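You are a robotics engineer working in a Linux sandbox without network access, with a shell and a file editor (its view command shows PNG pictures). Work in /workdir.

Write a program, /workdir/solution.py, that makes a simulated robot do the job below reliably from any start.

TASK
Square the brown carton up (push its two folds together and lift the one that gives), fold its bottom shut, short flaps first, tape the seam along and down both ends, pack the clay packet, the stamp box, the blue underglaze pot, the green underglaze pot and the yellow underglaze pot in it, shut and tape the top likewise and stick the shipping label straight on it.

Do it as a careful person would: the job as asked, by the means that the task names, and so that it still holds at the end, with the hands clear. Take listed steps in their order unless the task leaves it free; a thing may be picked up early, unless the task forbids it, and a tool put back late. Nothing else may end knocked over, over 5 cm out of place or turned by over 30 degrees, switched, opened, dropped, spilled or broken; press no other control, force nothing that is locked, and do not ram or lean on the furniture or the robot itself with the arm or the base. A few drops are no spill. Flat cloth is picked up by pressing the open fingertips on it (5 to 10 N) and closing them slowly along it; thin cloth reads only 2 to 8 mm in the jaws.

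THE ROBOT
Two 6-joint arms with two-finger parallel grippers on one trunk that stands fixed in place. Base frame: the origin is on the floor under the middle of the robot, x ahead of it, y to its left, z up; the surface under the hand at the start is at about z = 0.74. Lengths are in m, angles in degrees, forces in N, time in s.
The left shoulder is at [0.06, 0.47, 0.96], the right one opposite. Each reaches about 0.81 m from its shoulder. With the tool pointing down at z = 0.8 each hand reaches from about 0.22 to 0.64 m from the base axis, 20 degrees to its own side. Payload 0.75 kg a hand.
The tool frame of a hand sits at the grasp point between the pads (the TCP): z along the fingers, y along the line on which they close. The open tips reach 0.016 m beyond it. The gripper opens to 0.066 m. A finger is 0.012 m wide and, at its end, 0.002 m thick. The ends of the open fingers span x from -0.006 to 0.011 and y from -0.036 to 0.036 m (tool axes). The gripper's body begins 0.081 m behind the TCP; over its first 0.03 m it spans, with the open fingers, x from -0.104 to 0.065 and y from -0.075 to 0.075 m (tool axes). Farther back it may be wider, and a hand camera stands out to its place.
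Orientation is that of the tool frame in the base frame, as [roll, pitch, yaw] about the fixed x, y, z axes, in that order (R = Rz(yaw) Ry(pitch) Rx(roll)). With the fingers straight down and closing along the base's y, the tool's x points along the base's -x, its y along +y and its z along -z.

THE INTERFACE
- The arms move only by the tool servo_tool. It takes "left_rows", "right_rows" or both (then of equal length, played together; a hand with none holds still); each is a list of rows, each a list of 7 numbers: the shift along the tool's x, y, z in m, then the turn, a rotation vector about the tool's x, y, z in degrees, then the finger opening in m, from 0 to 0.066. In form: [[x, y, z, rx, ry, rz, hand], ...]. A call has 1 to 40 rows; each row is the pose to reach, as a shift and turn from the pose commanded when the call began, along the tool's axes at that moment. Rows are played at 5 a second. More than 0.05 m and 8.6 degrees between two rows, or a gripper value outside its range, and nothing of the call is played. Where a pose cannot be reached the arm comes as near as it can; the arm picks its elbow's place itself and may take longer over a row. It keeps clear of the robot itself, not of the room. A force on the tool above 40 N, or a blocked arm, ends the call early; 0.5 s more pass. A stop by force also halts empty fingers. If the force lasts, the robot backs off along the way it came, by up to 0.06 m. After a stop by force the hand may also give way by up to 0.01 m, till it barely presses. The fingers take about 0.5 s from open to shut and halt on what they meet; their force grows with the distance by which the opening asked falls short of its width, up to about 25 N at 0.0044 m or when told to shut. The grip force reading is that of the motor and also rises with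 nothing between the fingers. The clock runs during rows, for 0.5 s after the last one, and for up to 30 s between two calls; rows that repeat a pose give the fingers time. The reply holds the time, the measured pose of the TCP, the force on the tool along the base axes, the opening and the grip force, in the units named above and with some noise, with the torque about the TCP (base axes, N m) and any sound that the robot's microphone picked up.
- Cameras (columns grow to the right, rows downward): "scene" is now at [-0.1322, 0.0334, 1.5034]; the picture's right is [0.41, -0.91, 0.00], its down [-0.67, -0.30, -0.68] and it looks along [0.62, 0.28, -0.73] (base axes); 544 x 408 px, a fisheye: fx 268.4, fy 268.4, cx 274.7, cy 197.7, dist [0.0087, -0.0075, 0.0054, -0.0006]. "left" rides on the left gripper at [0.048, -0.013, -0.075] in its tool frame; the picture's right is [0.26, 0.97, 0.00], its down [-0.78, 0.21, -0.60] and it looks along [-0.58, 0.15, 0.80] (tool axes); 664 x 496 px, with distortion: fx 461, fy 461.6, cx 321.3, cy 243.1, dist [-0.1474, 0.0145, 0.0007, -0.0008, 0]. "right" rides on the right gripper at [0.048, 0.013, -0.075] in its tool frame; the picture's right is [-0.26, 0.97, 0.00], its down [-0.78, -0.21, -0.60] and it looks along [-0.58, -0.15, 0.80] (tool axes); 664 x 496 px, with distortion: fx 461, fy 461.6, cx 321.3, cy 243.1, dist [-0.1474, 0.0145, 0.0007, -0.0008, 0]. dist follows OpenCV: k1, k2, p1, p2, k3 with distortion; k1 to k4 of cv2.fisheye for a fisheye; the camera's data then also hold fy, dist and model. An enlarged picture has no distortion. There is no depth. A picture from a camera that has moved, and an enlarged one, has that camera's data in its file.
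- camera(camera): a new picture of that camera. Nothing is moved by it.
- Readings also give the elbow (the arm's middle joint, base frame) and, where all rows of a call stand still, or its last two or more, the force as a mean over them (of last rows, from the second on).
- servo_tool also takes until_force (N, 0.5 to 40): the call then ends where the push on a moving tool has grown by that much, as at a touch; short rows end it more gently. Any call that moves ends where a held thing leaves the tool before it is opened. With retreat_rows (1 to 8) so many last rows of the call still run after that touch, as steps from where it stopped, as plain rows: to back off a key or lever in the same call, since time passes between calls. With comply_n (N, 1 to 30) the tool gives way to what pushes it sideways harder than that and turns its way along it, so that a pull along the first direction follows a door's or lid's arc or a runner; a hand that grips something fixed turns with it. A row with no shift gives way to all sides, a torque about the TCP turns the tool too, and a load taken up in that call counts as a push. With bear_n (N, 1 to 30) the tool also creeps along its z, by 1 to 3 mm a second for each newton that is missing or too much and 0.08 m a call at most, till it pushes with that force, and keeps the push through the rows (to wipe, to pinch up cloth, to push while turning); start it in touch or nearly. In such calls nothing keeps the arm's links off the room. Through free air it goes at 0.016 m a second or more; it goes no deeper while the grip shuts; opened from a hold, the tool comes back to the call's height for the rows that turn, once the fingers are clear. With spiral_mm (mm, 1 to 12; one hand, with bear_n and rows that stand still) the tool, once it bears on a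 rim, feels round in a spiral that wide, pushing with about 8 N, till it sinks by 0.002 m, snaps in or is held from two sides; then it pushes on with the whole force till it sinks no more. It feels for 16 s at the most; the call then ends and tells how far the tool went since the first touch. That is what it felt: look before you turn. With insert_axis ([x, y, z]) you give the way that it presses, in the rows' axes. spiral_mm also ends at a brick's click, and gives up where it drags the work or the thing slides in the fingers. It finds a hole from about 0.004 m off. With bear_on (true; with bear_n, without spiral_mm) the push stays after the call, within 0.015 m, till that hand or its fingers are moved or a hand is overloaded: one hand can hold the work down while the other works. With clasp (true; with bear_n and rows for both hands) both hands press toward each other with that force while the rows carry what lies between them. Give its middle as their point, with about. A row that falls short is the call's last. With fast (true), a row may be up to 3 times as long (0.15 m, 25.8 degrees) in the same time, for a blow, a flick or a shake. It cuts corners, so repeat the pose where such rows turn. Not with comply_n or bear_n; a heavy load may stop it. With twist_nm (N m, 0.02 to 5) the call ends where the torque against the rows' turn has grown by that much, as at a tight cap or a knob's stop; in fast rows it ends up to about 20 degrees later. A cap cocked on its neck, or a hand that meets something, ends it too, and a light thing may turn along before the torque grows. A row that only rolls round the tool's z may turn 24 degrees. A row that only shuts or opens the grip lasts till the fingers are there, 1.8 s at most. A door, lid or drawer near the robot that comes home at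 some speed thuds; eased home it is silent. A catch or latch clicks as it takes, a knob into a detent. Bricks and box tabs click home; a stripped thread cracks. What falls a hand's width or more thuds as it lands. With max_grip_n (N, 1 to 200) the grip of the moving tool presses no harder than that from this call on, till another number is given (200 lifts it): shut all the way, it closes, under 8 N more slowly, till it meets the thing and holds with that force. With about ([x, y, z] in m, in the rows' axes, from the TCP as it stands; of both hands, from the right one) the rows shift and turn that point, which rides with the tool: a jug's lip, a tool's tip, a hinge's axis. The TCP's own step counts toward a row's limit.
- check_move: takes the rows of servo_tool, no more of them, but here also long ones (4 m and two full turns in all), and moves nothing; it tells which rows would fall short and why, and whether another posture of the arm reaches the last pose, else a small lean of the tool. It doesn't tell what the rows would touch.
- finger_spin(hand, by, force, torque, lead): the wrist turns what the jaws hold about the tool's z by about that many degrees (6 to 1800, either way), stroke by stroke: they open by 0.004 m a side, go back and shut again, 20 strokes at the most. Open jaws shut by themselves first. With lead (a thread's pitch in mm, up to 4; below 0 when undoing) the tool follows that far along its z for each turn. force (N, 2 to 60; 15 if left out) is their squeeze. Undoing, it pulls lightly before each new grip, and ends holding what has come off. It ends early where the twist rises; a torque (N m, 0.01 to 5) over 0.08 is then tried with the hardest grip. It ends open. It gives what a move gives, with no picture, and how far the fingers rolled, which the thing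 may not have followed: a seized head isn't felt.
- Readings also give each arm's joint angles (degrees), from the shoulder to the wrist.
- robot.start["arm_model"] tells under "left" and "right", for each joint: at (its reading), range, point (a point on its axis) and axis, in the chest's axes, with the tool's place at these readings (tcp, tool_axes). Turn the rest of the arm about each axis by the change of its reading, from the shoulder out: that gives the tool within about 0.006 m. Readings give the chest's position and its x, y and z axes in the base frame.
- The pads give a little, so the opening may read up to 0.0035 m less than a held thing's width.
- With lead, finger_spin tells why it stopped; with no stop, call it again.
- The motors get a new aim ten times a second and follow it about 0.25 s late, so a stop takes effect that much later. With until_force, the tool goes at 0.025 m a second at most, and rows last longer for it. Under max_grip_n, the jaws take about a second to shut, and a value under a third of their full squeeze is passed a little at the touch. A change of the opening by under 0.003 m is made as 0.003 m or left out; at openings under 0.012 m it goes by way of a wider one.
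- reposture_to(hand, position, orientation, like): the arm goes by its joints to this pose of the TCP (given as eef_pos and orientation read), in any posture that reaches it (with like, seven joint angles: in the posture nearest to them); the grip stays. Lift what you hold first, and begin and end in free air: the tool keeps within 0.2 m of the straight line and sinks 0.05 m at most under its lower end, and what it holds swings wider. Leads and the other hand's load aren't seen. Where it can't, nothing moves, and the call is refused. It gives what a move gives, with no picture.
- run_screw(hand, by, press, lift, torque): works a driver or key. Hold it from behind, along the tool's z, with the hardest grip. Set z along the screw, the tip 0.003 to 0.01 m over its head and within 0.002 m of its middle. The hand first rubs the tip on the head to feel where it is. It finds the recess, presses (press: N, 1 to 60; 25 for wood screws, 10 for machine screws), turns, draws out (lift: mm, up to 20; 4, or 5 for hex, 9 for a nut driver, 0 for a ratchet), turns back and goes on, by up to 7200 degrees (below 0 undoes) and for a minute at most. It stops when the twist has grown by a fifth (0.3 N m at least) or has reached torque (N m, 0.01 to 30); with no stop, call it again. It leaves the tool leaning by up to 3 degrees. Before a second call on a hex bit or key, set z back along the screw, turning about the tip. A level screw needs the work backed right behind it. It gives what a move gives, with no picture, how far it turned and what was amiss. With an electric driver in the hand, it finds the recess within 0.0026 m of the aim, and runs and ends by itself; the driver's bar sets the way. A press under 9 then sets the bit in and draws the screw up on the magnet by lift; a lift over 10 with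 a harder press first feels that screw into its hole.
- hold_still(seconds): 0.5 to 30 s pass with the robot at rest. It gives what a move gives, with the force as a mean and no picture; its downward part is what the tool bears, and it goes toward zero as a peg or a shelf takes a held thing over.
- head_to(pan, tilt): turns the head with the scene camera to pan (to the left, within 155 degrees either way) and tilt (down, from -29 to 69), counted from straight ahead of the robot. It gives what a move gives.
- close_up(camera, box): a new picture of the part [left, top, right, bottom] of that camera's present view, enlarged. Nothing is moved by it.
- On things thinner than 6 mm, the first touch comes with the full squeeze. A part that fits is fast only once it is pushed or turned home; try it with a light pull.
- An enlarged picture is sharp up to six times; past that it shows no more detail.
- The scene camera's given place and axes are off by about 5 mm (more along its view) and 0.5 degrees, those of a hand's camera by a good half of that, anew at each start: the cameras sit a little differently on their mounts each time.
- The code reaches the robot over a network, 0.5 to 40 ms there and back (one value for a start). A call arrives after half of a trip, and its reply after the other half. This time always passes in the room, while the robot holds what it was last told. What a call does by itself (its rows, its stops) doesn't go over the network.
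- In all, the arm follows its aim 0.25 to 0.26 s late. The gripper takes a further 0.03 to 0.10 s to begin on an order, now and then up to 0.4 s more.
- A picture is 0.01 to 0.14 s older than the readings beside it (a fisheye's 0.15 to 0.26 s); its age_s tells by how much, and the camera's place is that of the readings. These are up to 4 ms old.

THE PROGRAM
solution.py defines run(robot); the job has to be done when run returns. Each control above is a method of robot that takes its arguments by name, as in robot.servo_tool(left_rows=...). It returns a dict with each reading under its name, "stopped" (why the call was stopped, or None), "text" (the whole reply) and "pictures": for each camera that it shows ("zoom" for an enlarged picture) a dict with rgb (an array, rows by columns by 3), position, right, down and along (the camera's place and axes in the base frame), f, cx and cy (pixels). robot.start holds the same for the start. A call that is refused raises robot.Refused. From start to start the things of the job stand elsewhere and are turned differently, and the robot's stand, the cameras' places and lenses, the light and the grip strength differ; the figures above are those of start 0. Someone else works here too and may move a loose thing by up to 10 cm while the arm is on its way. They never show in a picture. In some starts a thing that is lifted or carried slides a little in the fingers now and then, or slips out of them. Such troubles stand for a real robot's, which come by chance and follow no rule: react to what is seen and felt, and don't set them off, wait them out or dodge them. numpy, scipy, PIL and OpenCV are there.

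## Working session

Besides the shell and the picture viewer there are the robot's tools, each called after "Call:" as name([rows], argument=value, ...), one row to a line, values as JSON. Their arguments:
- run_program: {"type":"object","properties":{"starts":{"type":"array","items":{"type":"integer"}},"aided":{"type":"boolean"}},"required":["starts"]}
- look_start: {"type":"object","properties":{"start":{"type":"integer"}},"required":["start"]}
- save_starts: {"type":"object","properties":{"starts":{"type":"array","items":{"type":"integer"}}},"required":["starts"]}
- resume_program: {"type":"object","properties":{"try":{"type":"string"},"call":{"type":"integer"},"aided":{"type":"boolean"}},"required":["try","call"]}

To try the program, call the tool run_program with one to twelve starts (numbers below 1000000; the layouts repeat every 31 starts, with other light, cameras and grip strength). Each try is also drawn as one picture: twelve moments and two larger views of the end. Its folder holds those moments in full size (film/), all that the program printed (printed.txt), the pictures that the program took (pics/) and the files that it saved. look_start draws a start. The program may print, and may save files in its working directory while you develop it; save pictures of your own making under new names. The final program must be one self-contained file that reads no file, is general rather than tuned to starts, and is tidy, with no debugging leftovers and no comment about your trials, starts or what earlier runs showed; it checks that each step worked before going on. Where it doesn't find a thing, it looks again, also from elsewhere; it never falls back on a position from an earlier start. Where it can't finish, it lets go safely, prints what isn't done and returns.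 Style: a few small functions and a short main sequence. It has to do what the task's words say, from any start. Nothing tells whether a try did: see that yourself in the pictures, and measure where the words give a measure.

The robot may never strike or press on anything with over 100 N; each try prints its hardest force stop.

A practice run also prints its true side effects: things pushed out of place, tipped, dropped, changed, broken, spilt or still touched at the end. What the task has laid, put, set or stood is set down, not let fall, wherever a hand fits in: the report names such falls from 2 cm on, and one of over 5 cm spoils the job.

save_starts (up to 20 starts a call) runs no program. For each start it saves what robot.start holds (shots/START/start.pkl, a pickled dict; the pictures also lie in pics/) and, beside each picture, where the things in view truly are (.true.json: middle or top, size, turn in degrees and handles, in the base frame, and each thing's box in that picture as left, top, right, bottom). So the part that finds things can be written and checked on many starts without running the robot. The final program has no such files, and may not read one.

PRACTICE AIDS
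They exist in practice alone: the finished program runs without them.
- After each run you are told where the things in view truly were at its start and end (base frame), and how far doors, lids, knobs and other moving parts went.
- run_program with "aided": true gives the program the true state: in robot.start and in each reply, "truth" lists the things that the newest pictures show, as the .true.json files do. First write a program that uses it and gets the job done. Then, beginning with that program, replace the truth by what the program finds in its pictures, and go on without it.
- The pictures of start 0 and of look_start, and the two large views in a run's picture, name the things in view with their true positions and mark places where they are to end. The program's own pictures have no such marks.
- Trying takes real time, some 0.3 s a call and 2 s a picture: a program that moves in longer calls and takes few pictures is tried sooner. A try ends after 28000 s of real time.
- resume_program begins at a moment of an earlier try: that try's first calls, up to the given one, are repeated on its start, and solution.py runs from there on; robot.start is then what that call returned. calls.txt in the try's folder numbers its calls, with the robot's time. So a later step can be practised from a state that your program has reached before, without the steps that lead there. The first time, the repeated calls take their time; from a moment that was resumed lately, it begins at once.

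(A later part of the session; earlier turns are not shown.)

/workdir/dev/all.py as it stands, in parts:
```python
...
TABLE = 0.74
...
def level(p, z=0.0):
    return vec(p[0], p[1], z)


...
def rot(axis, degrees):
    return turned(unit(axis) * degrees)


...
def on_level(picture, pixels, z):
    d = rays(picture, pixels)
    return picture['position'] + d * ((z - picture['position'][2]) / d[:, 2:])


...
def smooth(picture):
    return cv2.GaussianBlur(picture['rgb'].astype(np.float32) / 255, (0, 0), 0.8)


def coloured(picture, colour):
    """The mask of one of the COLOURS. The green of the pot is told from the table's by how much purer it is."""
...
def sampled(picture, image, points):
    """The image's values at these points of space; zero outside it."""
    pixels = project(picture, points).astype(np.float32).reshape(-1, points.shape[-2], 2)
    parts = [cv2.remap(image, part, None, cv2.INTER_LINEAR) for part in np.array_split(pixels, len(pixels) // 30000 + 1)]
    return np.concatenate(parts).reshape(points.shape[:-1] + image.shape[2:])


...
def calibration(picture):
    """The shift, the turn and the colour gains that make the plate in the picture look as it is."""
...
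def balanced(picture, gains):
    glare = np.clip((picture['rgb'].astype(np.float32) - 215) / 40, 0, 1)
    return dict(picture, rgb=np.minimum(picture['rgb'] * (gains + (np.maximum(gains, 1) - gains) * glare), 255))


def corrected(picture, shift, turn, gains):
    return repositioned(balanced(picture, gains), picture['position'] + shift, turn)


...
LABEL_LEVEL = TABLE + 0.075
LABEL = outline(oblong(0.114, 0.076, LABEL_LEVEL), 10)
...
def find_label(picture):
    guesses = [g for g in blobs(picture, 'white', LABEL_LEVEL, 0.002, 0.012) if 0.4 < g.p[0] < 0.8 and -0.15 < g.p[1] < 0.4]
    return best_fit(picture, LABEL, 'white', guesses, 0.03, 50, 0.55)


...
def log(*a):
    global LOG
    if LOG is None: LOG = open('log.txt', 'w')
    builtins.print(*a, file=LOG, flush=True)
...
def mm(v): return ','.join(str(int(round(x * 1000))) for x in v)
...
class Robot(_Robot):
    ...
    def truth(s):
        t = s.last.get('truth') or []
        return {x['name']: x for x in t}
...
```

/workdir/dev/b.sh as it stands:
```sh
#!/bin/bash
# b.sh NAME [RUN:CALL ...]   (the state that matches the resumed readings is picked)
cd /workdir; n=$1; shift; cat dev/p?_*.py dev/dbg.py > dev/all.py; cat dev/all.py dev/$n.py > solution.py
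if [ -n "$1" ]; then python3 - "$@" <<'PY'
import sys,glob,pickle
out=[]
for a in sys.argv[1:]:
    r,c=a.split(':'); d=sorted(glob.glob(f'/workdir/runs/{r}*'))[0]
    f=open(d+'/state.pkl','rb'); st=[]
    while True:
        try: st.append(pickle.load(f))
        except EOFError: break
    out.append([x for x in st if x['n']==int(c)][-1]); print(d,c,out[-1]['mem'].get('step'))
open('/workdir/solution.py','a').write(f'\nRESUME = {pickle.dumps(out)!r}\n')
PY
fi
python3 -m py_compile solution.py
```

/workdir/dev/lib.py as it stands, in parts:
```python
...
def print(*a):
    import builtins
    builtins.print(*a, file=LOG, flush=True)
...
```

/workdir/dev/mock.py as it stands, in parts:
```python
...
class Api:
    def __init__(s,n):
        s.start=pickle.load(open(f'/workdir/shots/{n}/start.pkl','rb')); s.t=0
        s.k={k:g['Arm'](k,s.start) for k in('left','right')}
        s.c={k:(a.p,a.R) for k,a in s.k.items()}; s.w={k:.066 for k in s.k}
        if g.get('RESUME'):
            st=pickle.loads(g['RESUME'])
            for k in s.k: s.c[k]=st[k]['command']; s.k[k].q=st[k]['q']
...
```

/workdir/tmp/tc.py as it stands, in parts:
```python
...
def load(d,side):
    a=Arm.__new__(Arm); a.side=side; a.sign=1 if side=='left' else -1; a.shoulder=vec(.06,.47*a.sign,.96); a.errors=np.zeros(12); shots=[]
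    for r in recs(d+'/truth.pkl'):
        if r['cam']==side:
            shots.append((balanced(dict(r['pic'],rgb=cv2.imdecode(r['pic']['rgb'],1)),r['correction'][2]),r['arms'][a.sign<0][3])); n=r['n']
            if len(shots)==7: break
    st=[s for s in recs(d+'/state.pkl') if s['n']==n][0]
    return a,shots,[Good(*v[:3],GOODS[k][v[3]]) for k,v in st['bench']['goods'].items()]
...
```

```bash
cd /workdir; cat tmp/pk.py; cat dev/dbg.py | head -80; cat dev/f.sh; ls shots | tr '\n' ' '
```

```text
import cv2,numpy as np,pickle,sys,glob
# pk.py SIZE COLS run:n[:x0,y0,x1,y1] ...
S,C=int(sys.argv[1]),int(sys.argv[2]); ims=[]
for a in sys.argv[3:]:
    d,ns,*box=a.split(':'); d=sorted(glob.glob(f'runs/{d}')+glob.glob(f'runs/{d}_*'))[0]; f=open(d+'/truth.pkl','rb'); R={}
    while 1:
        try: r=pickle.load(f)
        except EOFError: break
        R[r['n']]=r
    for n in sum([[k for k in R if int(x.split('-')[0])<=k<=int(x.split('-')[-1])] for x in ns.split(',')],[]):
        i=cv2.imdecode(R[n]['pic']['rgb'],1)[...,::-1]; h,w=i.shape[:2]
        if box: b=[float(x) for x in box[0].split(',')]; i=i[int(h*b[1]):int(h*b[3]),int(w*b[0]):int(w*b[2])]
        k=S/max(i.shape[:2]); i=cv2.resize(i,None,fx=k,fy=k,interpolation=cv2.INTER_AREA if k<1 else cv2.INTER_CUBIC)[:S,:S]
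        ims.append(cv2.putText(i.copy(),f'{d[5:]} {n}',(4,16),0,.55,(0,255,255),2))
H=max(i.shape[0] for i in ims); ims=[np.pad(i,((0,H-i.shape[0]),(0,S-i.shape[1]),(0,0))) for i in ims]; ims+=[ims[0]*0]*(-len(ims)%C)
cv2.imwrite('tmp/m.png',np.vstack([np.hstack(ims[i:i+C]) for i in range(0,len(ims),C)]))

# ---- DEV ONLY
import builtins, json, pickle, sys
np.set_printoptions(precision=4, suppress=True, linewidth=200)
LOG = None
RESUME = None
CHECK = 0
def log(*a):
    global LOG
    if LOG is None: LOG = open('log.txt', 'w')
    builtins.print(*a, file=LOG, flush=True)
def where():
    import traceback; return '>'.join(f.name for f in traceback.extract_stack() if 'solution' in f.filename and f.name not in('run','main','play','move','call','where','<lambda>','<genexpr>'))
def mm(v): return ','.join(str(int(round(x * 1000))) for x in v)
def ii(v): return ','.join(str(int(round(x))) for x in v)
Arm.__str__ = lambda s: f"{s.side[0].upper()} p{mm(s.p)} e{mm(s.p-s.goal.p)} r{ii(rotvec(s.R@s.goal.R.T))} f{ii(s.force)} w{s.width*1000:.0f} q{ii(s.q)} |"
_Robot = Robot
class Robot(_Robot):
    tag = bench = trace = None; cams = ()
    def snap(s, cam='scene'): return s.call('camera', camera=cam)['pictures'][cam]
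    def __init__(s, api):
        s.n = 0; s.last = api.start; s.quiet = False; s.mem = {}; s.heard = []
        if RESUME:
            s.api = api; r0 = api.start if 'left_eef_pos' in api.start else api.hold_still(seconds=.5); st = min(pickle.loads(RESUME), key=lambda st: sum(norm(st[k]['p'] - r0[k + '_eef_pos']) for k in ('left', 'right'))); s.n = st['n'] + (r0 is not api.start); s.mem = st['mem']
            s.left, s.right = Arm.__new__(Arm), Arm.__new__(Arm); s.arms = (s.left, s.right)
            for a, k in zip(s.arms, ('left', 'right')): a.hold(0, ZERO, ZERO); a.errors = np.zeros(12); a.__dict__.update(st[k]); a.goal = Way(*a.goal); a.goal_q = a.q + a.errors[:6]; a.__dict__.setdefault('as_read', (a.p, a.R))
            s.scene = dict(st['scene'], rgb=np.zeros((408, 544, 3), np.uint8)); s.correction = st.get('correction', (ZERO, np.eye(3), np.ones(3, np.float32)))
            if st.get('bench'):
                s.bench = Bench.__new__(Bench); s.bench.__dict__.update(dict(tube=None, box=None)); s.bench.__dict__.update({k: ({'tube': Tube, 'box': Box}.get(k, Place)(*v) if isinstance(v, tuple) else {n: Good(*p[:3], GOODS[n][p[3] if len(p) > 3 else 0]) for n, p in v.items()} if isinstance(v, dict) else v) for k, v in st['bench'].items()}, bot=s)
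                s.bench.__dict__.setdefault('gun_home', s.bench.gun)
        else: super().__init__(api)
        s.sf = open('state.pkl', 'wb'); s.tf = open('truth.pkl', 'wb')
    def save(s):
        st = dict(n=s.n, mem=s.mem, scene={k: v for k, v in (s.scene or {}).items() if k != 'rgb'}, correction=s.correction, bench=s.bench and {k: (tuple(v) if isinstance(v, tuple) else {n: (*p[:3], int(p.kind is not GOODS[n][0])) for n, p in v.items()} if isinstance(v, dict) else v) for k, v in s.bench.__dict__.items() if k != 'bot'}, **{a.side: dict(a.__dict__, goal=tuple(a.goal)) for a in s.arms})
        pickle.dump(st, s.sf); s.sf.flush()
    def call(s, name, **kw):
        if name == 'servo_tool' and CHECK:
            t = s.api.check_move(**{k: v for k, v in kw.items() if k.endswith('rows')})['text']
            if 'short' in t.replace('no row falls short','') or CHECK>1: log('   ? ', s.n + 1, where(), t[:400].replace('\n',' '))
        s.save(); s.n += 1
        r = s.last = super().call(name, **kw)
        if name in ('camera', 'close_up'):
            for k, p in r['pictures'].items(): pickle.dump(dict(n=s.n, cam=k, tag=s.tag, truth=r.get('truth'), pic=dict(p, rgb=cv2.imencode('.png', p['rgb'])[1]), correction=s.correction, arms=[(a.p, a.R, a.width, a.q) for a in s.arms]), s.tf); s.tf.flush()
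        if name == 'servo_tool':
            extra = [l for l in r['text'].split('\n') if l and not l.startswith(('t:', 'left', 'right', 'chest', 'head', 'stops so far', 'truth'))]
            if extra: log('   !', s.n, where(), *[e[:300] for e in extra])
        return r
    def play(s, steps, options):
        for a in steps[0]:
            q = a.goal_q
            for i, st in enumerate(steps):
                q2 = a.solve(st[a].p, st[a].R, q)
                if q2 is None: log('   ! no IK', s.n + 1, a.side, i, mm(st[a].p), 'd', round(norm(st[a].p - st[a].R @ Z * HAND - a.shoulder), 3), where()); break
                if np.abs(q2 - q).max() > 40: log('   ! jump', s.n + 1, a.side, i, ii(q), ii(q2))
                q = q2
        ok = super().play(steps, options)
        if not s.quiet or ok or s.trace: log(s.n, *steps[0])
        if s.trace: s.zoom(s.bench.box.top, s.trace); s.st(s.bench.box, '   '); [s.snap(c) for c in s.cams]
        return ok
    def truth(s):
        t = s.last.get('truth') or []
        return {x['name']: x for x in t}
    def angles(s):
        T = s.truth()
        log('   T', ' '.join(sorted(''.join(w[0] for w in k.split()[2:4]) + '=' + str(round(t['now'])) for k, t in T.items() if 'now' in t)), *[(mm(t.get('centre', t.get('top'))), t.get('yaw'), t.get('tilt')) for k, t in T.items() if k in ('brown carton', 'brown carton inside')])
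    def st(s, box, k=''):
        T = s.truth(); B = lambda p: mm([(np.array(p) - box.top) @ a for a in (box.t, box.s, Z)])
        log(k, *[n[0] + ':' + B(T['brown carton ' + n + ' wall']['centre']) for n in ('left', 'right') if 'brown carton ' + n + ' wall' in T], *[a.side[0].upper() + B(a.tip()) + ' e' + mm(a.p - a.goal.p) for a in s.arms],
            ' '.join(sorted(''.join(w[0] for w in k.split()[2:4]) + '=' + str(round(t['now'])) for k, t in T.items() if 'now' in t and 'back wall' not in k and 'right wall' not in k)))
    def gun(s):
        t = s.truth().get('red tape gun'); log('   G', t and {k: v for k, v in t.items() if k in ('centre', 'yaw', 'tilt', 'handles', 'foot_top_z')})
    def parts(s, word='carton'):
        for k, t in s.truth().items():
            if word in k: log('   P', k, *[t[x] for x in ('centre', 'top', 'size', 'yaw', 'tilt', 'now', 'foot_top_z') if x in t])
def rep(b,box,k=''):
    R=b.right; g=b.truth().get('red tape gun'); T=b.truth()
    ang=' '.join(sorted(''.join(w[0] for w in n.split()[2:4])+'='+str(round(t['now'])) for n,t in T.items() if 'now' in t and 'back wall' not in n and 'right wall' not in n))
    B=lambda p:mm([(np.array(p)-box.top)@a for a in(box.t,box.s,Z)])
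    if not g: return log(k,'no gun',ang)
    h=np.array(g['handles'][0]); d=unit(np.array(g['centre'])-h); G0=R.R@GUN_GRIP.R.T; gz=unit(np.cross(d,G0[:,1])); gx=cos(11)*d-sin(11)*np.cross(gz,d); gy=np.cross(gz,gx)
#!/bin/bash
# f.sh LAST|- [FIRST|-] [RUN:CALL ...] : build the full sequence; LAST '=' runs only the resumed step
cd /workdir; l=$1; f=$2; shift; shift; dev/b.sh full "$@"; printf "\nFIRST='%s'; LAST='%s'\n" "${f/-/}" "${l/-/}" >> solution.py
0 1 10 11 12 13 14 15 16 17 18 19 2 20 21 22 23 24 25 26 27 28 29 3 30 4 5 6 7 8 9 
```

```bash
cd /workdir; cat > tmp/lb.py <<'E'
import sys,pickle,glob,cv2,numpy as np
sys.path.insert(0,'dev'); from all import *
def recs(d):
    f=open(d+'/truth.pkl','rb')
    while 1:
        try: r=pickle.load(f)
        except EOFError: return
        r['pic']=dict(r['pic'],rgb=cv2.imdecode(r['pic']['rgb'],1)); yield r
if __name__=='__main__':
  ims=[]
  for d in sys.argv[1:]:
    for r in recs('runs/'+d):
        if r['n']>10: break
        if r['cam']!='zoom' or r['n'] not in (4,7,10): continue
        p=corrected(r['pic'],*r['correction'])
        t=[x for x in r['truth'] if 'label' in x['name']]
        print(d,r['n'],r['correction'][2],[(x['name'],x.get('centre',x.get('top')),x.get('yaw')) for x in t])
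        m=coloured(p,'white')
        _, _, stats, middles = cv2.connectedComponentsWithStats(m.astype(np.uint8))
        pts=on_level(p,middles,LABEL_LEVEL); ar=stats[:,4]*np.sum((pts-p['position'])**2,1)/p['f']**2
        print('  blobs',[(mm(pts[i][:2]),round(ar[i],4)) for i in np.argsort(-ar)[1:6]])
        c=np.array(t[0].get('centre',t[0].get('top'))); 
        hsv=cv2.cvtColor(smooth(p),cv2.COLOR_RGB2HSV)
        v=sampled(p,hsv,(LABEL.body*[.8,.8,1]+level(c))[None])[0]; print('  sat',np.percentile(v[:,1],[10,50,90]),'val',np.percentile(v[:,2],[10,50,90]))
        print('  ',find_label(p))
        ims.append(cv2.resize(np.hstack([p['rgb'].astype(np.uint8)[...,::-1],np.dstack([m*255]*3).astype(np.uint8)]),(600,300)))
  cv2.imwrite('tmp/m.png',np.vstack([np.hstack(ims[i:i+3]) for i in range(0,len(ims)//3*3,3)]))
E
python3 tmp/lb.py 142_start130 142_start133
```

```text
142_start130 4 [0.9371 0.9917 1.0817] [('shipping label', [0.587, 0.101, 0.815], -87.0)]
  blobs [('781,-78', np.float64(0.0185)), ('450,169', np.float64(0.0008)), ('551,98', np.float64(0.0006)), ('622,98', np.float64(0.0003)), ('463,163', np.float64(0.0003))]
  sat [0.0796 0.1008 0.108 ] val [0.7444 0.9413 0.9702]
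   None
142_start130 7 [0.9389 0.9907 1.0806] [('shipping label', [0.587, 0.101, 0.815], -87.0)]
  blobs [('847,-99', np.float64(0.0371)), ('1010,-229', np.float64(0.0087)), ('831,-194', np.float64(0.0034)), ('454,167', np.float64(0.0016)), ('592,108', np.float64(0.0011))]
  sat [0.0706 0.0908 0.104 ] val [0.7131 0.9099 0.9667]
   None
142_start130 10 [0.9381 0.9959 1.0754] [('shipping label', [0.587, 0.101, 0.815], -87.0)]
  blobs [('836,-121', np.float64(0.0422)), ('1004,-221', np.float64(0.0068)), ('822,-209', np.float64(0.0045)), ('457,166', np.float64(0.0016)), ('594,103', np.float64(0.0014))]
  sat [0.0649 0.0802 0.0991] val [0.7309 0.8888 0.9525]
   None
142_start133 4 [0.9188 0.9918 1.1071] [('shipping label', [0.624, 0.099, 0.815], -82.0)]
  blobs [('772,-65', np.float64(0.0203)), ('422,181', np.float64(0.0021)), ('948,-157', np.float64(0.0011)), ('793,-137', np.float64(0.0004)), ('662,101', np.float64(0.0001))]
  sat [0.0799 0.1075 0.1191] val [0.6943 0.9527 0.9991]
   None
142_start133 7 [0.9169 0.9912 1.1105] [('shipping label', [0.624, 0.099, 0.815], -82.0)]
  blobs [('831,-86', np.float64(0.0399)), ('989,-208', np.float64(0.0085)), ('812,-182', np.float64(0.004)), ('419,183', np.float64(0.003)), ('1009,-285', np.float64(0.0018))]
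  sat [0.0964 0.1101 0.1217] val [0.7193 0.9198 0.9959]
   None
142_start133 10 [0.9198 0.9848 1.1144] [('shipping label', [0.624, 0.099, 0.815], -82.0)]
  blobs [('823,-136', np.float64(0.0596)), ('419,180', np.float64(0.0023)), ('509,467', np.float64(0.0007)), ('661,96', np.float64(0.0002)), ('1139,-108', np.float64(0.0002))]
  sat [0.0777 0.1014 0.1206] val [0.6915 0.9212 0.9922]
   None
```

Call:
save_starts(starts=[1000,1001,1002,1003,1004,1005,1006,1007,1008,1009,1010,1011,1012,1013,1014,1015,1016,1017,1018,1019])

```text
shots/1000: start.pkl, pics/000_scene.true.json, pics/000_right.true.json, pics/000_left.true.json
shots/1001: start.pkl, pics/000_scene.true.json, pics/000_right.true.json, pics/000_left.true.json
shots/1002: start.pkl, pics/000_scene.true.json, pics/000_right.true.json, pics/000_left.true.json
shots/1003: start.pkl, pics/000_scene.true.json, pics/000_right.true.json, pics/000_left.true.json
shots/1004: start.pkl, pics/000_scene.true.json, pics/000_right.true.json, pics/000_left.true.json
shots/1005: start.pkl, pics/000_scene.true.json, pics/000_right.true.json, pics/000_left.true.json
shots/1006: start.pkl, pics/000_scene.true.json, pics/000_right.true.json, pics/000_left.true.json
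shots/1007: start.pkl, pics/000_scene.true.json, pics/000_right.true.json, pics/000_left.true.json
shots/1008: start.pkl, pics/000_scene.true.json, pics/000_right.true.json, pics/000_left.true.json
shots/1009: start.pkl, pics/000_scene.true.json, pics/000_right.true.json, pics/000_left.true.json
shots/1010: start.pkl, pics/000_scene.true.json, pics/000_right.true.json, pics/000_left.true.json
shots/1011: start.pkl, pics/000_scene.true.json, pics/000_right.true.json, pics/000_left.true.json
shots/1012: start.pkl, pics/000_scene.true.json, pics/000_right.true.json, pics/000_left.true.json
shots/1013: start.pkl, pics/000_scene.true.json, pics/000_right.true.json, pics/000_left.true.json
shots/1014: start.pkl, pics/000_scene.true.json, pics/000_right.true.json, pics/000_left.true.json
shots/1015: start.pkl, pics/000_scene.true.json, pics/000_right.true.json, pics/000_left.true.json
shots/1016: start.pkl, pics/000_scene.true.json, pics/000_right.true.json, pics/000_left.true.json
shots/1017: start.pkl, pics/000_scene.true.json, pics/000_right.true.json, pics/000_left.true.json
shots/1018: start.pkl, pics/000_scene.true.json, pics/000_right.true.json, pics/000_left.true.json
shots/1019: start.pkl, pics/000_scene.true.json, pics/000_right.true.json, pics/000_left.true.json
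```

Call:
save_starts(starts=[1020,1021,1022,1023,1024,1025,1026,1027,1028,1029,1030,1031,1032,1033,1034,1035,1036,1037,1038,1039])

```text
shots/1020: start.pkl, pics/000_scene.true.json, pics/000_right.true.json, pics/000_left.true.json
shots/1021: start.pkl, pics/000_scene.true.json, pics/000_right.true.json, pics/000_left.true.json
shots/1022: start.pkl, pics/000_scene.true.json, pics/000_right.true.json, pics/000_left.true.json
shots/1023: start.pkl, pics/000_scene.true.json, pics/000_right.true.json, pics/000_left.true.json
shots/1024: start.pkl, pics/000_scene.true.json, pics/000_right.true.json, pics/000_left.true.json
shots/1025: start.pkl, pics/000_scene.true.json, pics/000_right.true.json, pics/000_left.true.json
shots/1026: start.pkl, pics/000_scene.true.json, pics/000_right.true.json, pics/000_left.true.json
shots/1027: start.pkl, pics/000_scene.true.json, pics/000_right.true.json, pics/000_left.true.json
shots/1028: start.pkl, pics/000_scene.true.json, pics/000_right.true.json, pics/000_left.true.json
shots/1029: start.pkl, pics/000_scene.true.json, pics/000_right.true.json, pics/000_left.true.json
shots/1030: start.pkl, pics/000_scene.true.json, pics/000_right.true.json, pics/000_left.true.json
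shots/1031: start.pkl, pics/000_scene.true.json, pics/000_right.true.json, pics/000_left.true.json
shots/1032: start.pkl, pics/000_scene.true.json, pics/000_right.true.json, pics/000_left.true.json
shots/1033: start.pkl, pics/000_scene.true.json, pics/000_right.true.json, pics/000_left.true.json
shots/1034: start.pkl, pics/000_scene.true.json, pics/000_right.true.json, pics/000_left.true.json
shots/1035: start.pkl, pics/000_scene.true.json, pics/000_right.true.json, pics/000_left.true.json
shots/1036: start.pkl, pics/000_scene.true.json, pics/000_right.true.json, pics/000_left.true.json
shots/1037: start.pkl, pics/000_scene.true.json, pics/000_right.true.json, pics/000_left.true.json
shots/1038: start.pkl, pics/000_scene.true.json, pics/000_right.true.json, pics/000_left.true.json
shots/1039: start.pkl, pics/000_scene.true.json, pics/000_right.true.json, pics/000_left.true.json
```

Call:
save_starts(starts=[1040,1041,1042,1043,1044,1045,1046,1047,1048,1049,1050,1051,1052,1053,1054,1055,1056,1057,1058,1059])

```text
shots/1040: start.pkl, pics/000_scene.true.json, pics/000_right.true.json, pics/000_left.true.json
shots/1041: start.pkl, pics/000_scene.true.json, pics/000_right.true.json, pics/000_left.true.json
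shots/1042: start.pkl, pics/000_scene.true.json, pics/000_right.true.json, pics/000_left.true.json
shots/1043: start.pkl, pics/000_scene.true.json, pics/000_right.true.json, pics/000_left.true.json
shots/1044: start.pkl, pics/000_scene.true.json, pics/000_right.true.json, pics/000_left.true.json
shots/1045: start.pkl, pics/000_scene.true.json, pics/000_right.true.json, pics/000_left.true.json
shots/1046: start.pkl, pics/000_scene.true.json, pics/000_right.true.json, pics/000_left.true.json
shots/1047: start.pkl, pics/000_scene.true.json, pics/000_right.true.json, pics/000_left.true.json
shots/1048: start.pkl, pics/000_scene.true.json, pics/000_right.true.json, pics/000_left.true.json
shots/1049: start.pkl, pics/000_scene.true.json, pics/000_right.true.json, pics/000_left.true.json
shots/1050: start.pkl, pics/000_scene.true.json, pics/000_right.true.json, pics/000_left.true.json
shots/1051: start.pkl, pics/000_scene.true.json, pics/000_right.true.json, pics/000_left.true.json
shots/1052: start.pkl, pics/000_scene.true.json, pics/000_right.true.json, pics/000_left.true.json
shots/1053: start.pkl, pics/000_scene.true.json, pics/000_right.true.json, pics/000_left.true.json
shots/1054: start.pkl, pics/000_scene.true.json, pics/000_right.true.json, pics/000_left.true.json
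shots/1055: start.pkl, pics/000_scene.true.json, pics/000_right.true.json, pics/000_left.true.json
shots/1056: start.pkl, pics/000_scene.true.json, pics/000_right.true.json, pics/000_left.true.json
shots/1057: start.pkl, pics/000_scene.true.json, pics/000_right.true.json, pics/000_left.true.json
shots/1058: start.pkl, pics/000_scene.true.json, pics/000_right.true.json, pics/000_left.true.json
shots/1059: start.pkl, pics/000_scene.true.json, pics/000_right.true.json, pics/000_left.true.json
```

Call:
save_starts(starts=[1060,1061,1062,1063,1064,1065,1066,1067,1068,1069,1070,1071,1072,1073,1074,1075,1076,1077,1078,1079])

```text
shots/1060: start.pkl, pics/000_scene.true.json, pics/000_right.true.json, pics/000_left.true.json
shots/1061: start.pkl, pics/000_scene.true.json, pics/000_right.true.json, pics/000_left.true.json
shots/1062: start.pkl, pics/000_scene.true.json, pics/000_right.true.json, pics/000_left.true.json
shots/1063: start.pkl, pics/000_scene.true.json, pics/000_right.true.json, pics/000_left.true.json
shots/1064: start.pkl, pics/000_scene.true.json, pics/000_right.true.json, pics/000_left.true.json
shots/1065: start.pkl, pics/000_scene.true.json, pics/000_right.true.json, pics/000_left.true.json
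shots/1066: start.pkl, pics/000_scene.true.json, pics/000_right.true.json, pics/000_left.true.json
shots/1067: start.pkl, pics/000_scene.true.json, pics/000_right.true.json, pics/000_left.true.json
shots/1068: start.pkl, pics/000_scene.true.json, pics/000_right.true.json, pics/000_left.true.json
shots/1069: start.pkl, pics/000_scene.true.json, pics/000_right.true.json, pics/000_left.true.json
shots/1070: start.pkl, pics/000_scene.true.json, pics/000_right.true.json, pics/000_left.true.json
shots/1071: start.pkl, pics/000_scene.true.json, pics/000_right.true.json, pics/000_left.true.json
shots/1072: start.pkl, pics/000_scene.true.json, pics/000_right.true.json, pics/000_left.true.json
shots/1073: start.pkl, pics/000_scene.true.json, pics/000_right.true.json, pics/000_left.true.json
shots/1074: start.pkl, pics/000_scene.true.json, pics/000_right.true.json, pics/000_left.true.json
shots/1075: start.pkl, pics/000_scene.true.json, pics/000_right.true.json, pics/000_left.true.json
shots/1076: start.pkl, pics/000_scene.true.json, pics/000_right.true.json, pics/000_left.true.json
shots/1077: start.pkl, pics/000_scene.true.json, pics/000_right.true.json, pics/000_left.true.json
shots/1078: start.pkl, pics/000_scene.true.json, pics/000_right.true.json, pics/000_left.true.json
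shots/1079: start.pkl, pics/000_scene.true.json, pics/000_right.true.json, pics/000_left.true.json
```

Call:
save_starts(starts=[1080,1081,1082,1083,1084,1085,1086,1087,1088,1089,1090,1091,1092,1093,1094,1095,1096,1097,1098,1099])

```text
shots/1080: start.pkl, pics/000_scene.true.json, pics/000_right.true.json, pics/000_left.true.json
shots/1081: start.pkl, pics/000_scene.true.json, pics/000_right.true.json, pics/000_left.true.json
shots/1082: start.pkl, pics/000_scene.true.json, pics/000_right.true.json, pics/000_left.true.json
shots/1083: start.pkl, pics/000_scene.true.json, pics/000_right.true.json, pics/000_left.true.json
shots/1084: start.pkl, pics/000_scene.true.json, pics/000_right.true.json, pics/000_left.true.json
shots/1085: start.pkl, pics/000_scene.true.json, pics/000_right.true.json, pics/000_left.true.json
shots/1086: start.pkl, pics/000_scene.true.json, pics/000_right.true.json, pics/000_left.true.json
shots/1087: start.pkl, pics/000_scene.true.json, pics/000_right.true.json, pics/000_left.true.json
shots/1088: start.pkl, pics/000_scene.true.json, pics/000_right.true.json, pics/000_left.true.json
shots/1089: start.pkl, pics/000_scene.true.json, pics/000_right.true.json, pics/000_left.true.json
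shots/1090: start.pkl, pics/000_scene.true.json, pics/000_right.true.json, pics/000_left.true.json
shots/1091: start.pkl, pics/000_scene.true.json, pics/000_right.true.json, pics/000_left.true.json
shots/1092: start.pkl, pics/000_scene.true.json, pics/000_right.true.json, pics/000_left.true.json
shots/1093: start.pkl, pics/000_scene.true.json, pics/000_right.true.json, pics/000_left.true.json
shots/1094: start.pkl, pics/000_scene.true.json, pics/000_right.true.json, pics/000_left.true.json
shots/1095: start.pkl, pics/000_scene.true.json, pics/000_right.true.json, pics/000_left.true.json
shots/1096: start.pkl, pics/000_scene.true.json, pics/000_right.true.json, pics/000_left.true.json
shots/1097: start.pkl, pics/000_scene.true.json, pics/000_right.true.json, pics/000_left.true.json
shots/1098: start.pkl, pics/000_scene.true.json, pics/000_right.true.json, pics/000_left.true.json
shots/1099: start.pkl, pics/000_scene.true.json, pics/000_right.true.json, pics/000_left.true.json
```

Call:
save_starts(starts=[1100,1101,1102,1103,1104,1105,1106,1107,1108,1109,1110,1111,1112,1113,1114,1115,1116,1117,130,133])

```text
shots/1100: start.pkl, pics/000_scene.true.json, pics/000_right.true.json, pics/000_left.true.json
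shots/1101: start.pkl, pics/000_scene.true.json, pics/000_right.true.json, pics/000_left.true.json
shots/1102: start.pkl, pics/000_scene.true.json, pics/000_right.true.json, pics/000_left.true.json
shots/1103: start.pkl, pics/000_scene.true.json, pics/000_right.true.json, pics/000_left.true.json
shots/1104: start.pkl, pics/000_scene.true.json, pics/000_right.true.json, pics/000_left.true.json
shots/1105: start.pkl, pics/000_scene.true.json, pics/000_right.true.json, pics/000_left.true.json
shots/1106: start.pkl, pics/000_scene.true.json, pics/000_right.true.json, pics/000_left.true.json
shots/1107: start.pkl, pics/000_scene.true.json, pics/000_right.true.json, pics/000_left.true.json
shots/1108: start.pkl, pics/000_scene.true.json, pics/000_right.true.json, pics/000_left.true.json
shots/1109: start.pkl, pics/000_scene.true.json, pics/000_right.true.json, pics/000_left.true.json
shots/1110: start.pkl, pics/000_scene.true.json, pics/000_right.true.json, pics/000_left.true.json
shots/1111: start.pkl, pics/000_scene.true.json, pics/000_right.true.json, pics/000_left.true.json
shots/1112: start.pkl, pics/000_scene.true.json, pics/000_right.true.json, pics/000_left.true.json
shots/1113: start.pkl, pics/000_scene.true.json, pics/000_right.true.json, pics/000_left.true.json
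shots/1114: start.pkl, pics/000_scene.true.json, pics/000_right.true.json, pics/000_left.true.json
shots/1115: start.pkl, pics/000_scene.true.json, pics/000_right.true.json, pics/000_left.true.json
shots/1116: start.pkl, pics/000_scene.true.json, pics/000_right.true.json, pics/000_left.true.json
shots/1117: start.pkl, pics/000_scene.true.json, pics/000_right.true.json, pics/000_left.true.json
shots/130: start.pkl, pics/000_scene.true.json, pics/000_right.true.json, pics/000_left.true.json
shots/133: start.pkl, pics/000_scene.true.json, pics/000_right.true.json, pics/000_left.true.json
```

```bash
cd /workdir; python3 - <<'E'
import json
t=json.load(open('shots/1000/pics/000_scene.true.json'))
t=t if isinstance(t,list) else t.get('things',t)
for x in t: print({k:v for k,v in x.items() if k in('name','centre','top','size','yaw')})
E
grep -n "coloured\|hue_mask\|'white'\|'pale'\|paper(" dev/p[0-9]*.py | grep -v "^dev/p1_sight"
```

```text
{'name': 'brown carton', 'centre': [0.425, -0.153, 0.742], 'size': [0.22, 0.111, 0.004], 'yaw': -90.0}
{'name': 'clay packet', 'centre': [0.395, 0.248, 0.759], 'size': [0.052, 0.085, 0.038], 'yaw': 107.0}
{'name': 'brown carton inside', 'top': [0.375, -0.153, 0.818], 'size': [0.208, 0.138], 'yaw': -90.0}
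{'name': 'stamp box', 'centre': [0.462, 0.027, 0.756], 'size': [0.05, 0.075, 0.032], 'yaw': 105.0}
{'name': 'blue underglaze pot', 'centre': [0.387, 0.128, 0.763], 'size': [0.042, 0.042, 0.046], 'yaw': -87.0}
{'name': 'green underglaze pot', 'centre': [0.322, 0.17, 0.763], 'size': [0.042, 0.042, 0.046], 'yaw': 30.0}
{'name': 'yellow underglaze pot', 'centre': [0.499, 0.186, 0.763], 'size': [0.042, 0.042, 0.046], 'yaw': -138.0}
{'name': 'shipping label', 'centre': [0.585, 0.092, 0.815], 'size': [0.076, 0.114, 0.0], 'yaw': -90.0}
{'name': 'brown carton left bottom flap', 'centre': [0.335, -0.118, 0.748]}
{'name': 'brown carton front bottom flap', 'centre': [0.331, -0.153, 0.742]}
{'name': 'brown carton left wall', 'centre': [0.425, -0.118, 0.748]}
{'name': 'brown carton left top flap', 'centre': [0.515, -0.118, 0.748]}
{'name': 'brown carton back bottom flap', 'centre': [0.331, -0.303, 0.751]}
{'name': 'brown carton front top flap', 'centre': [0.519, -0.153, 0.742]}
{'name': 'brown carton back wall', 'centre': [0.425, -0.303, 0.751]}
{'name': 'brown carton back top flap', 'centre': [0.519, -0.303, 0.751]}
dev/p6_label.py:98:    label = bot.find('label on the carton', lambda picture: best_fit(paper(picture), shape, 'white', [guess], 0.04, 25, 0.55), box.top, 0.16)
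```

```bash
cd /workdir; cat > tmp/cs.py <<'E'
import sys,pickle,glob,cv2,json,os,numpy as np
sys.path.insert(0,'dev'); from all import *
R=[]
for d in sorted(glob.glob('shots/*'),key=lambda d:int(d[6:])):
    st=pickle.load(open(d+'/start.pkl','rb')); raw=st['pictures']['scene']
    t=json.load(open(d+'/pics/000_scene.true.json')); t=t if isinstance(t,list) else t.get('things',t); T={x['name']:x for x in t}
    c=calibration(raw); p=corrected(raw,*c); im=p['rgb'].astype(np.float32)/255
    def patch(name,z,l,w,best=False):
        if name not in T: return np.full(3,np.nan)
        x=T[name]; g=np.array([(a*l,b*w,0) for a in np.linspace(-.5,.5,9) for b in np.linspace(-.5,.5,9)])@rot(Z,x.get('yaw',0)).T+level(x['centre'],z)
        v=sampled(p,im,g[None])[0]
        if best: v=v[np.argsort(-v.min(1))[:25]]
        return np.median(v,0)
    r=dict(s=int(d[6:]),gain=c[2],label=patch('shipping label',.815,.06,.08,1),clay=patch('clay packet',.778,.035,.06,1),stamp=patch('stamp box',.772,.035,.055),
      card=patch('brown carton',.75,.1,.06),**{k:patch(k+' underglaze pot',.786,.015,.015) for k in('blue','green','yellow')})
    g=np.array([(a,b,TABLE) for a in np.linspace(.4,.62,20) for b in np.linspace(-.5,.25,40)]); v=sampled(p,im,g[None])[0]; h=cv2.cvtColor(v[None],cv2.COLOR_RGB2HSV)[0]
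    v=v[(h[:,0]>55)&(h[:,0]<200)&(h[:,1]>.04)&(h[:,2]>.12)]; r['table']=np.median(v,0)
    R.append(r)
pickle.dump(R,open('tmp/cs.pkl','wb'))
E
python3 tmp/cs.py; cat > tmp/cs2.py <<'E'
import pickle,cv2,numpy as np
np.set_printoptions(precision=2,suppress=True,linewidth=200)
R=pickle.load(open('tmp/cs.pkl','rb')); S=np.array([r['s'] for r in R]); print(len(R))
A={k:np.array([r[k] for r in R],np.float32) for k in R[0] if k!='s'}
def show(A):
  for k,v in A.items():
    if k=='gain': print(k,np.percentile(v[:,2]/v[:,0],[0,5,50,95,100])); continue
    ok=~np.isnan(v[:,0])&(v.max(1)>.2); h=cv2.cvtColor(v[ok][None],cv2.COLOR_RGB2HSV)[0]
    print(k.ljust(7),ok.sum(),*[np.percentile(h[:,i],[0,2,10,50,90,98,100]).round(0 if i==0 else 2) for i in range(3)])
show(A)
l=A['label']; br=np.log(l[:,2]/l[:,0]); gm=np.log(l[:,1]/np.sqrt(l[:,0]*l[:,2]))
o=np.argsort(br); print([(int(S[i]),round(float(br[i]),2),round(float(l[i].max()),2)) for i in list(o[:8])+list(o[-16:])]); print(np.nanpercentile(gm,[0,5,50,95,100]))
for k in('card','table','clay','yellow','green'):
    v=A[k]; x=np.log(v[:,2]/v[:,0]); ok=np.isfinite(x+br)&(v.max(1)>.2); print(k,np.corrcoef(x[ok],br[ok])[0,1].round(2),np.polyfit(br[ok],x[ok],1))
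E
python3 tmp/cs2.py
```

```text
151
gain [0.9  0.98 1.09 1.27 1.4 ]
label   151 [  0.   0.   0. 199. 295. 315. 359.] [0.   0.   0.   0.01 0.05 0.08 0.11] [0.39 0.47 0.85 1.   1.   1.   1.  ]
clay    151 [  0.   0.   0. 178. 270. 300. 312.] [0.   0.   0.   0.01 0.06 0.09 0.12] [0.87 0.9  0.95 1.   1.   1.   1.  ]
stamp   151 [ 18.  21.  24.  29.  40. 231. 300.] [0.   0.   0.15 0.5  0.66 0.7  0.74] [0.61 0.71 0.78 0.93 1.   1.   1.  ]
card    140 [33. 33. 34. 35. 37. 37. 39.] [0.38 0.39 0.4  0.42 0.44 0.46 0.47] [0.47 0.5  0.53 0.64 0.74 0.82 0.88]
blue    150 [222. 224. 224. 225. 226. 226. 333.] [0.01 0.4  0.43 0.46 0.5  0.53 0.55] [0.25 0.57 0.64 0.76 0.87 0.92 1.  ]
green   150 [ 52. 139. 140. 143. 147. 149. 153.] [0.02 0.31 0.32 0.34 0.38 0.43 0.46] [0.28 0.48 0.52 0.64 0.73 0.78 0.8 ]
yellow  151 [46. 46. 47. 51. 60. 62. 66.] [0.23 0.36 0.41 0.55 0.63 0.7  0.72] [0.71 0.75 0.84 0.97 1.   1.   1.  ]
table   151 [ 99. 101. 105. 112. 120. 127. 133.] [0.12 0.13 0.13 0.15 0.18 0.19 0.19] [0.3  0.32 0.35 0.43 0.49 0.59 0.63]
[(1051, -0.07, 0.62), (1008, -0.05, 0.91), (1104, -0.04, 0.99), (1058, -0.04, 0.88), (9, -0.03, 0.39), (1048, -0.03, 0.98), (1090, -0.03, 0.96), (8, -0.02, 0.5), (1053, 0.05, 0.99), (1059, 0.05, 0.99), (1077, 0.05, 1.0), (1031, 0.05, 0.98), (1106, 0.05, 0.92), (1100, 0.05, 0.99), (29, 0.05, 0.99), (1052, 0.06, 0.99), (1107, 0.06, 0.98), (1015, 0.06, 1.0), (1020, 0.07, 0.86), (1036, 0.07, 0.93), (1102, 0.08, 0.64), (130, 0.09, 0.93), (1089, 0.11, 0.85), (1040, 0.12, 0.8)]
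[-0.04 -0.02  0.    0.02  0.03]
card 0.32 [ 0.34 -0.55]
table 0.32 [ 0.23 -0.03]
clay 0.71 [0.77 0.  ]
yellow 0.12 [ 0.88 -0.8 ]
green 0.11 [0.15 0.19]
```

```bash
cd /workdir; cat > tmp/cs3.py <<'E'
import sys,pickle,glob,cv2,json,os,numpy as np
sys.path.insert(0,'dev'); from all import *
np.set_printoptions(precision=2,suppress=True,linewidth=200)
R={r['s']:r for r in pickle.load(open('tmp/cs.pkl','rb'))}; O=[]
for s,r in R.items():
    d=f'shots/{s}'; st=pickle.load(open(d+'/start.pkl','rb'))
    t=json.load(open(d+'/pics/000_scene.true.json')); t=t if isinstance(t,list) else t.get('things',t); T={x['name']:x for x in t}
    for cam in('left','right'):
        p=balanced(st['pictures'][cam],r['gain']); hsv=cv2.cvtColor(smooth(p),cv2.COLOR_RGB2HSV); im=smooth(p)
        card=(abs(hsv[...,0]-35)<16)&(hsv[...,1]>.28)&(hsv[...,1]<.6)&(hsv[...,2]>.35)
        tab=(abs(hsv[...,0]-125)<70)&(hsv[...,1]>.05)&(hsv[...,1]<.3)&(hsv[...,2]>.2)&(hsv[...,2]<.75)
        wh=(hsv[...,1]<.25)&(hsv[...,2]>.72)
        f=lambda m,k:np.median(im[m],0) if m.mean()>k else np.full(3,np.nan)
        O.append((s,cam,f(card,.08) if cam=='right' else np.full(3,np.nan),f(tab,.15),f(wh,.01)))
for i,k in((2,'card'),(3,'table'),(4,'white')):
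    v=np.array([o[i] for o in O],np.float32); ok=np.nonzero(~np.isnan(v[:,0]))[0]; h=cv2.cvtColor(v[ok][None],cv2.COLOR_RGB2HSV)[0]
    print(k,len(ok),*[np.percentile(h[:,j],[0,2,10,50,90,98,100]).round(0 if j==0 else 2) for j in range(3)])
    for j in range(3):
        o=np.argsort(h[:,j]); print('   ',[(O[ok[a]][0],O[ok[a]][1][0]) for a in o[:4]],[(O[ok[a]][0],O[ok[a]][1][0]) for a in o[-4:]])
S=np.array(list(R))
for k in('card','table','yellow','stamp'):
    h=cv2.cvtColor(np.array([r[k] for r in R.values()],np.float32)[None],cv2.COLOR_RGB2HSV)[0]
    print(k,[(S[np.argsort(np.nan_to_num(h[:,j],nan=np.nanmedian(h[:,j])))[[0,1,-2,-1]]]) for j in range(3)])
g=np.array([r['gain'][2]/r['gain'][0] for r in R.values()]); print(S[np.argsort(g)[[0,1,2,-3,-2,-1]]])
E
python3 tmp/cs3.py; grep -n "\.picture(" dev/p[0-9]*.py
```

```text
card 148 [29. 30. 32. 35. 39. 41. 47.] [0.29 0.34 0.36 0.41 0.45 0.49 0.5 ] [0.47 0.5  0.57 0.66 0.76 0.87 0.93]
    [(20, 'r'), (1010, 'r'), (1030, 'r'), (2, 'r')] [(1098, 'r'), (1064, 'r'), (1016, 'r'), (1099, 'r')]
    [(1099, 'r'), (23, 'r'), (29, 'r'), (1098, 'r')] [(1010, 'r'), (1090, 'r'), (1105, 'r'), (1030, 'r')]
    [(1081, 'r'), (1089, 'r'), (130, 'r'), (1099, 'r')] [(1011, 'r'), (1027, 'r'), (1057, 'r'), (20, 'r')]
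table 286 [ 73.  79.  96. 118. 146. 161. 178.] [0.08 0.11 0.12 0.16 0.19 0.2  0.23] [0.32 0.35 0.39 0.48 0.57 0.62 0.64]
    [(1030, 'r'), (1068, 'l'), (1000, 'l'), (20, 'r')] [(1099, 'r'), (1064, 'l'), (1021, 'l'), (1021, 'r')]
    [(1018, 'l'), (1109, 'l'), (1107, 'r'), (1042, 'l')] [(1105, 'r'), (1090, 'r'), (1021, 'r'), (1099, 'l')]
    [(130, 'r'), (1091, 'r'), (1005, 'r'), (1026, 'r')] [(1115, 'l'), (1057, 'l'), (1106, 'l'), (1054, 'l')]
white 281 [  2.  17.  28.  54. 238. 347. 357.] [0.   0.   0.01 0.06 0.12 0.17 0.21] [0.73 0.74 0.76 0.87 0.99 1.   1.  ]
    [(1117, 'l'), (0, 'r'), (23, 'l'), (1052, 'l')] [(1112, 'r'), (1112, 'l'), (1116, 'l'), (1093, 'l')]
    [(5, 'l'), (1058, 'l'), (1077, 'l'), (1027, 'l')] [(29, 'l'), (1030, 'r'), (1021, 'r'), (1105, 'r')]
    [(1046, 'r'), (1028, 'r'), (1060, 'r'), (1077, 'r')] [(5, 'l'), (1077, 'l'), (1035, 'l'), (1059, 'l')]
card [array([  18,   12, 1098, 1040]), array([1077, 1021, 1104, 1090]), array([1089, 1047, 1075, 1094])]
table [array([1115, 1027,   21, 1077]), array([1081, 1110, 1049, 1104]), array([1090, 1036, 1094, 1113])]
yellow [array([1092, 1099, 1027, 1107]), array([1094,    4,    1, 1024]), array([   1, 1010, 1112, 1115])]
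stamp [array([ 133, 1060, 1004, 1097]), array([1094, 1097, 1044, 1010]), array([1010, 1044, 1101, 1113])]
[1030 1105   20 1060    0 1021]
dev/p1_true.py:46:        shots.append((bot.picture(arm), arm.q))
dev/p4_tape.py:271:    return far_tape_shows(bot.picture(right), box)
dev/p5_items.py:72:    seen = fit_good(bot.picture(arm), GOODS[name], [good], 0.02, good.kind)
```

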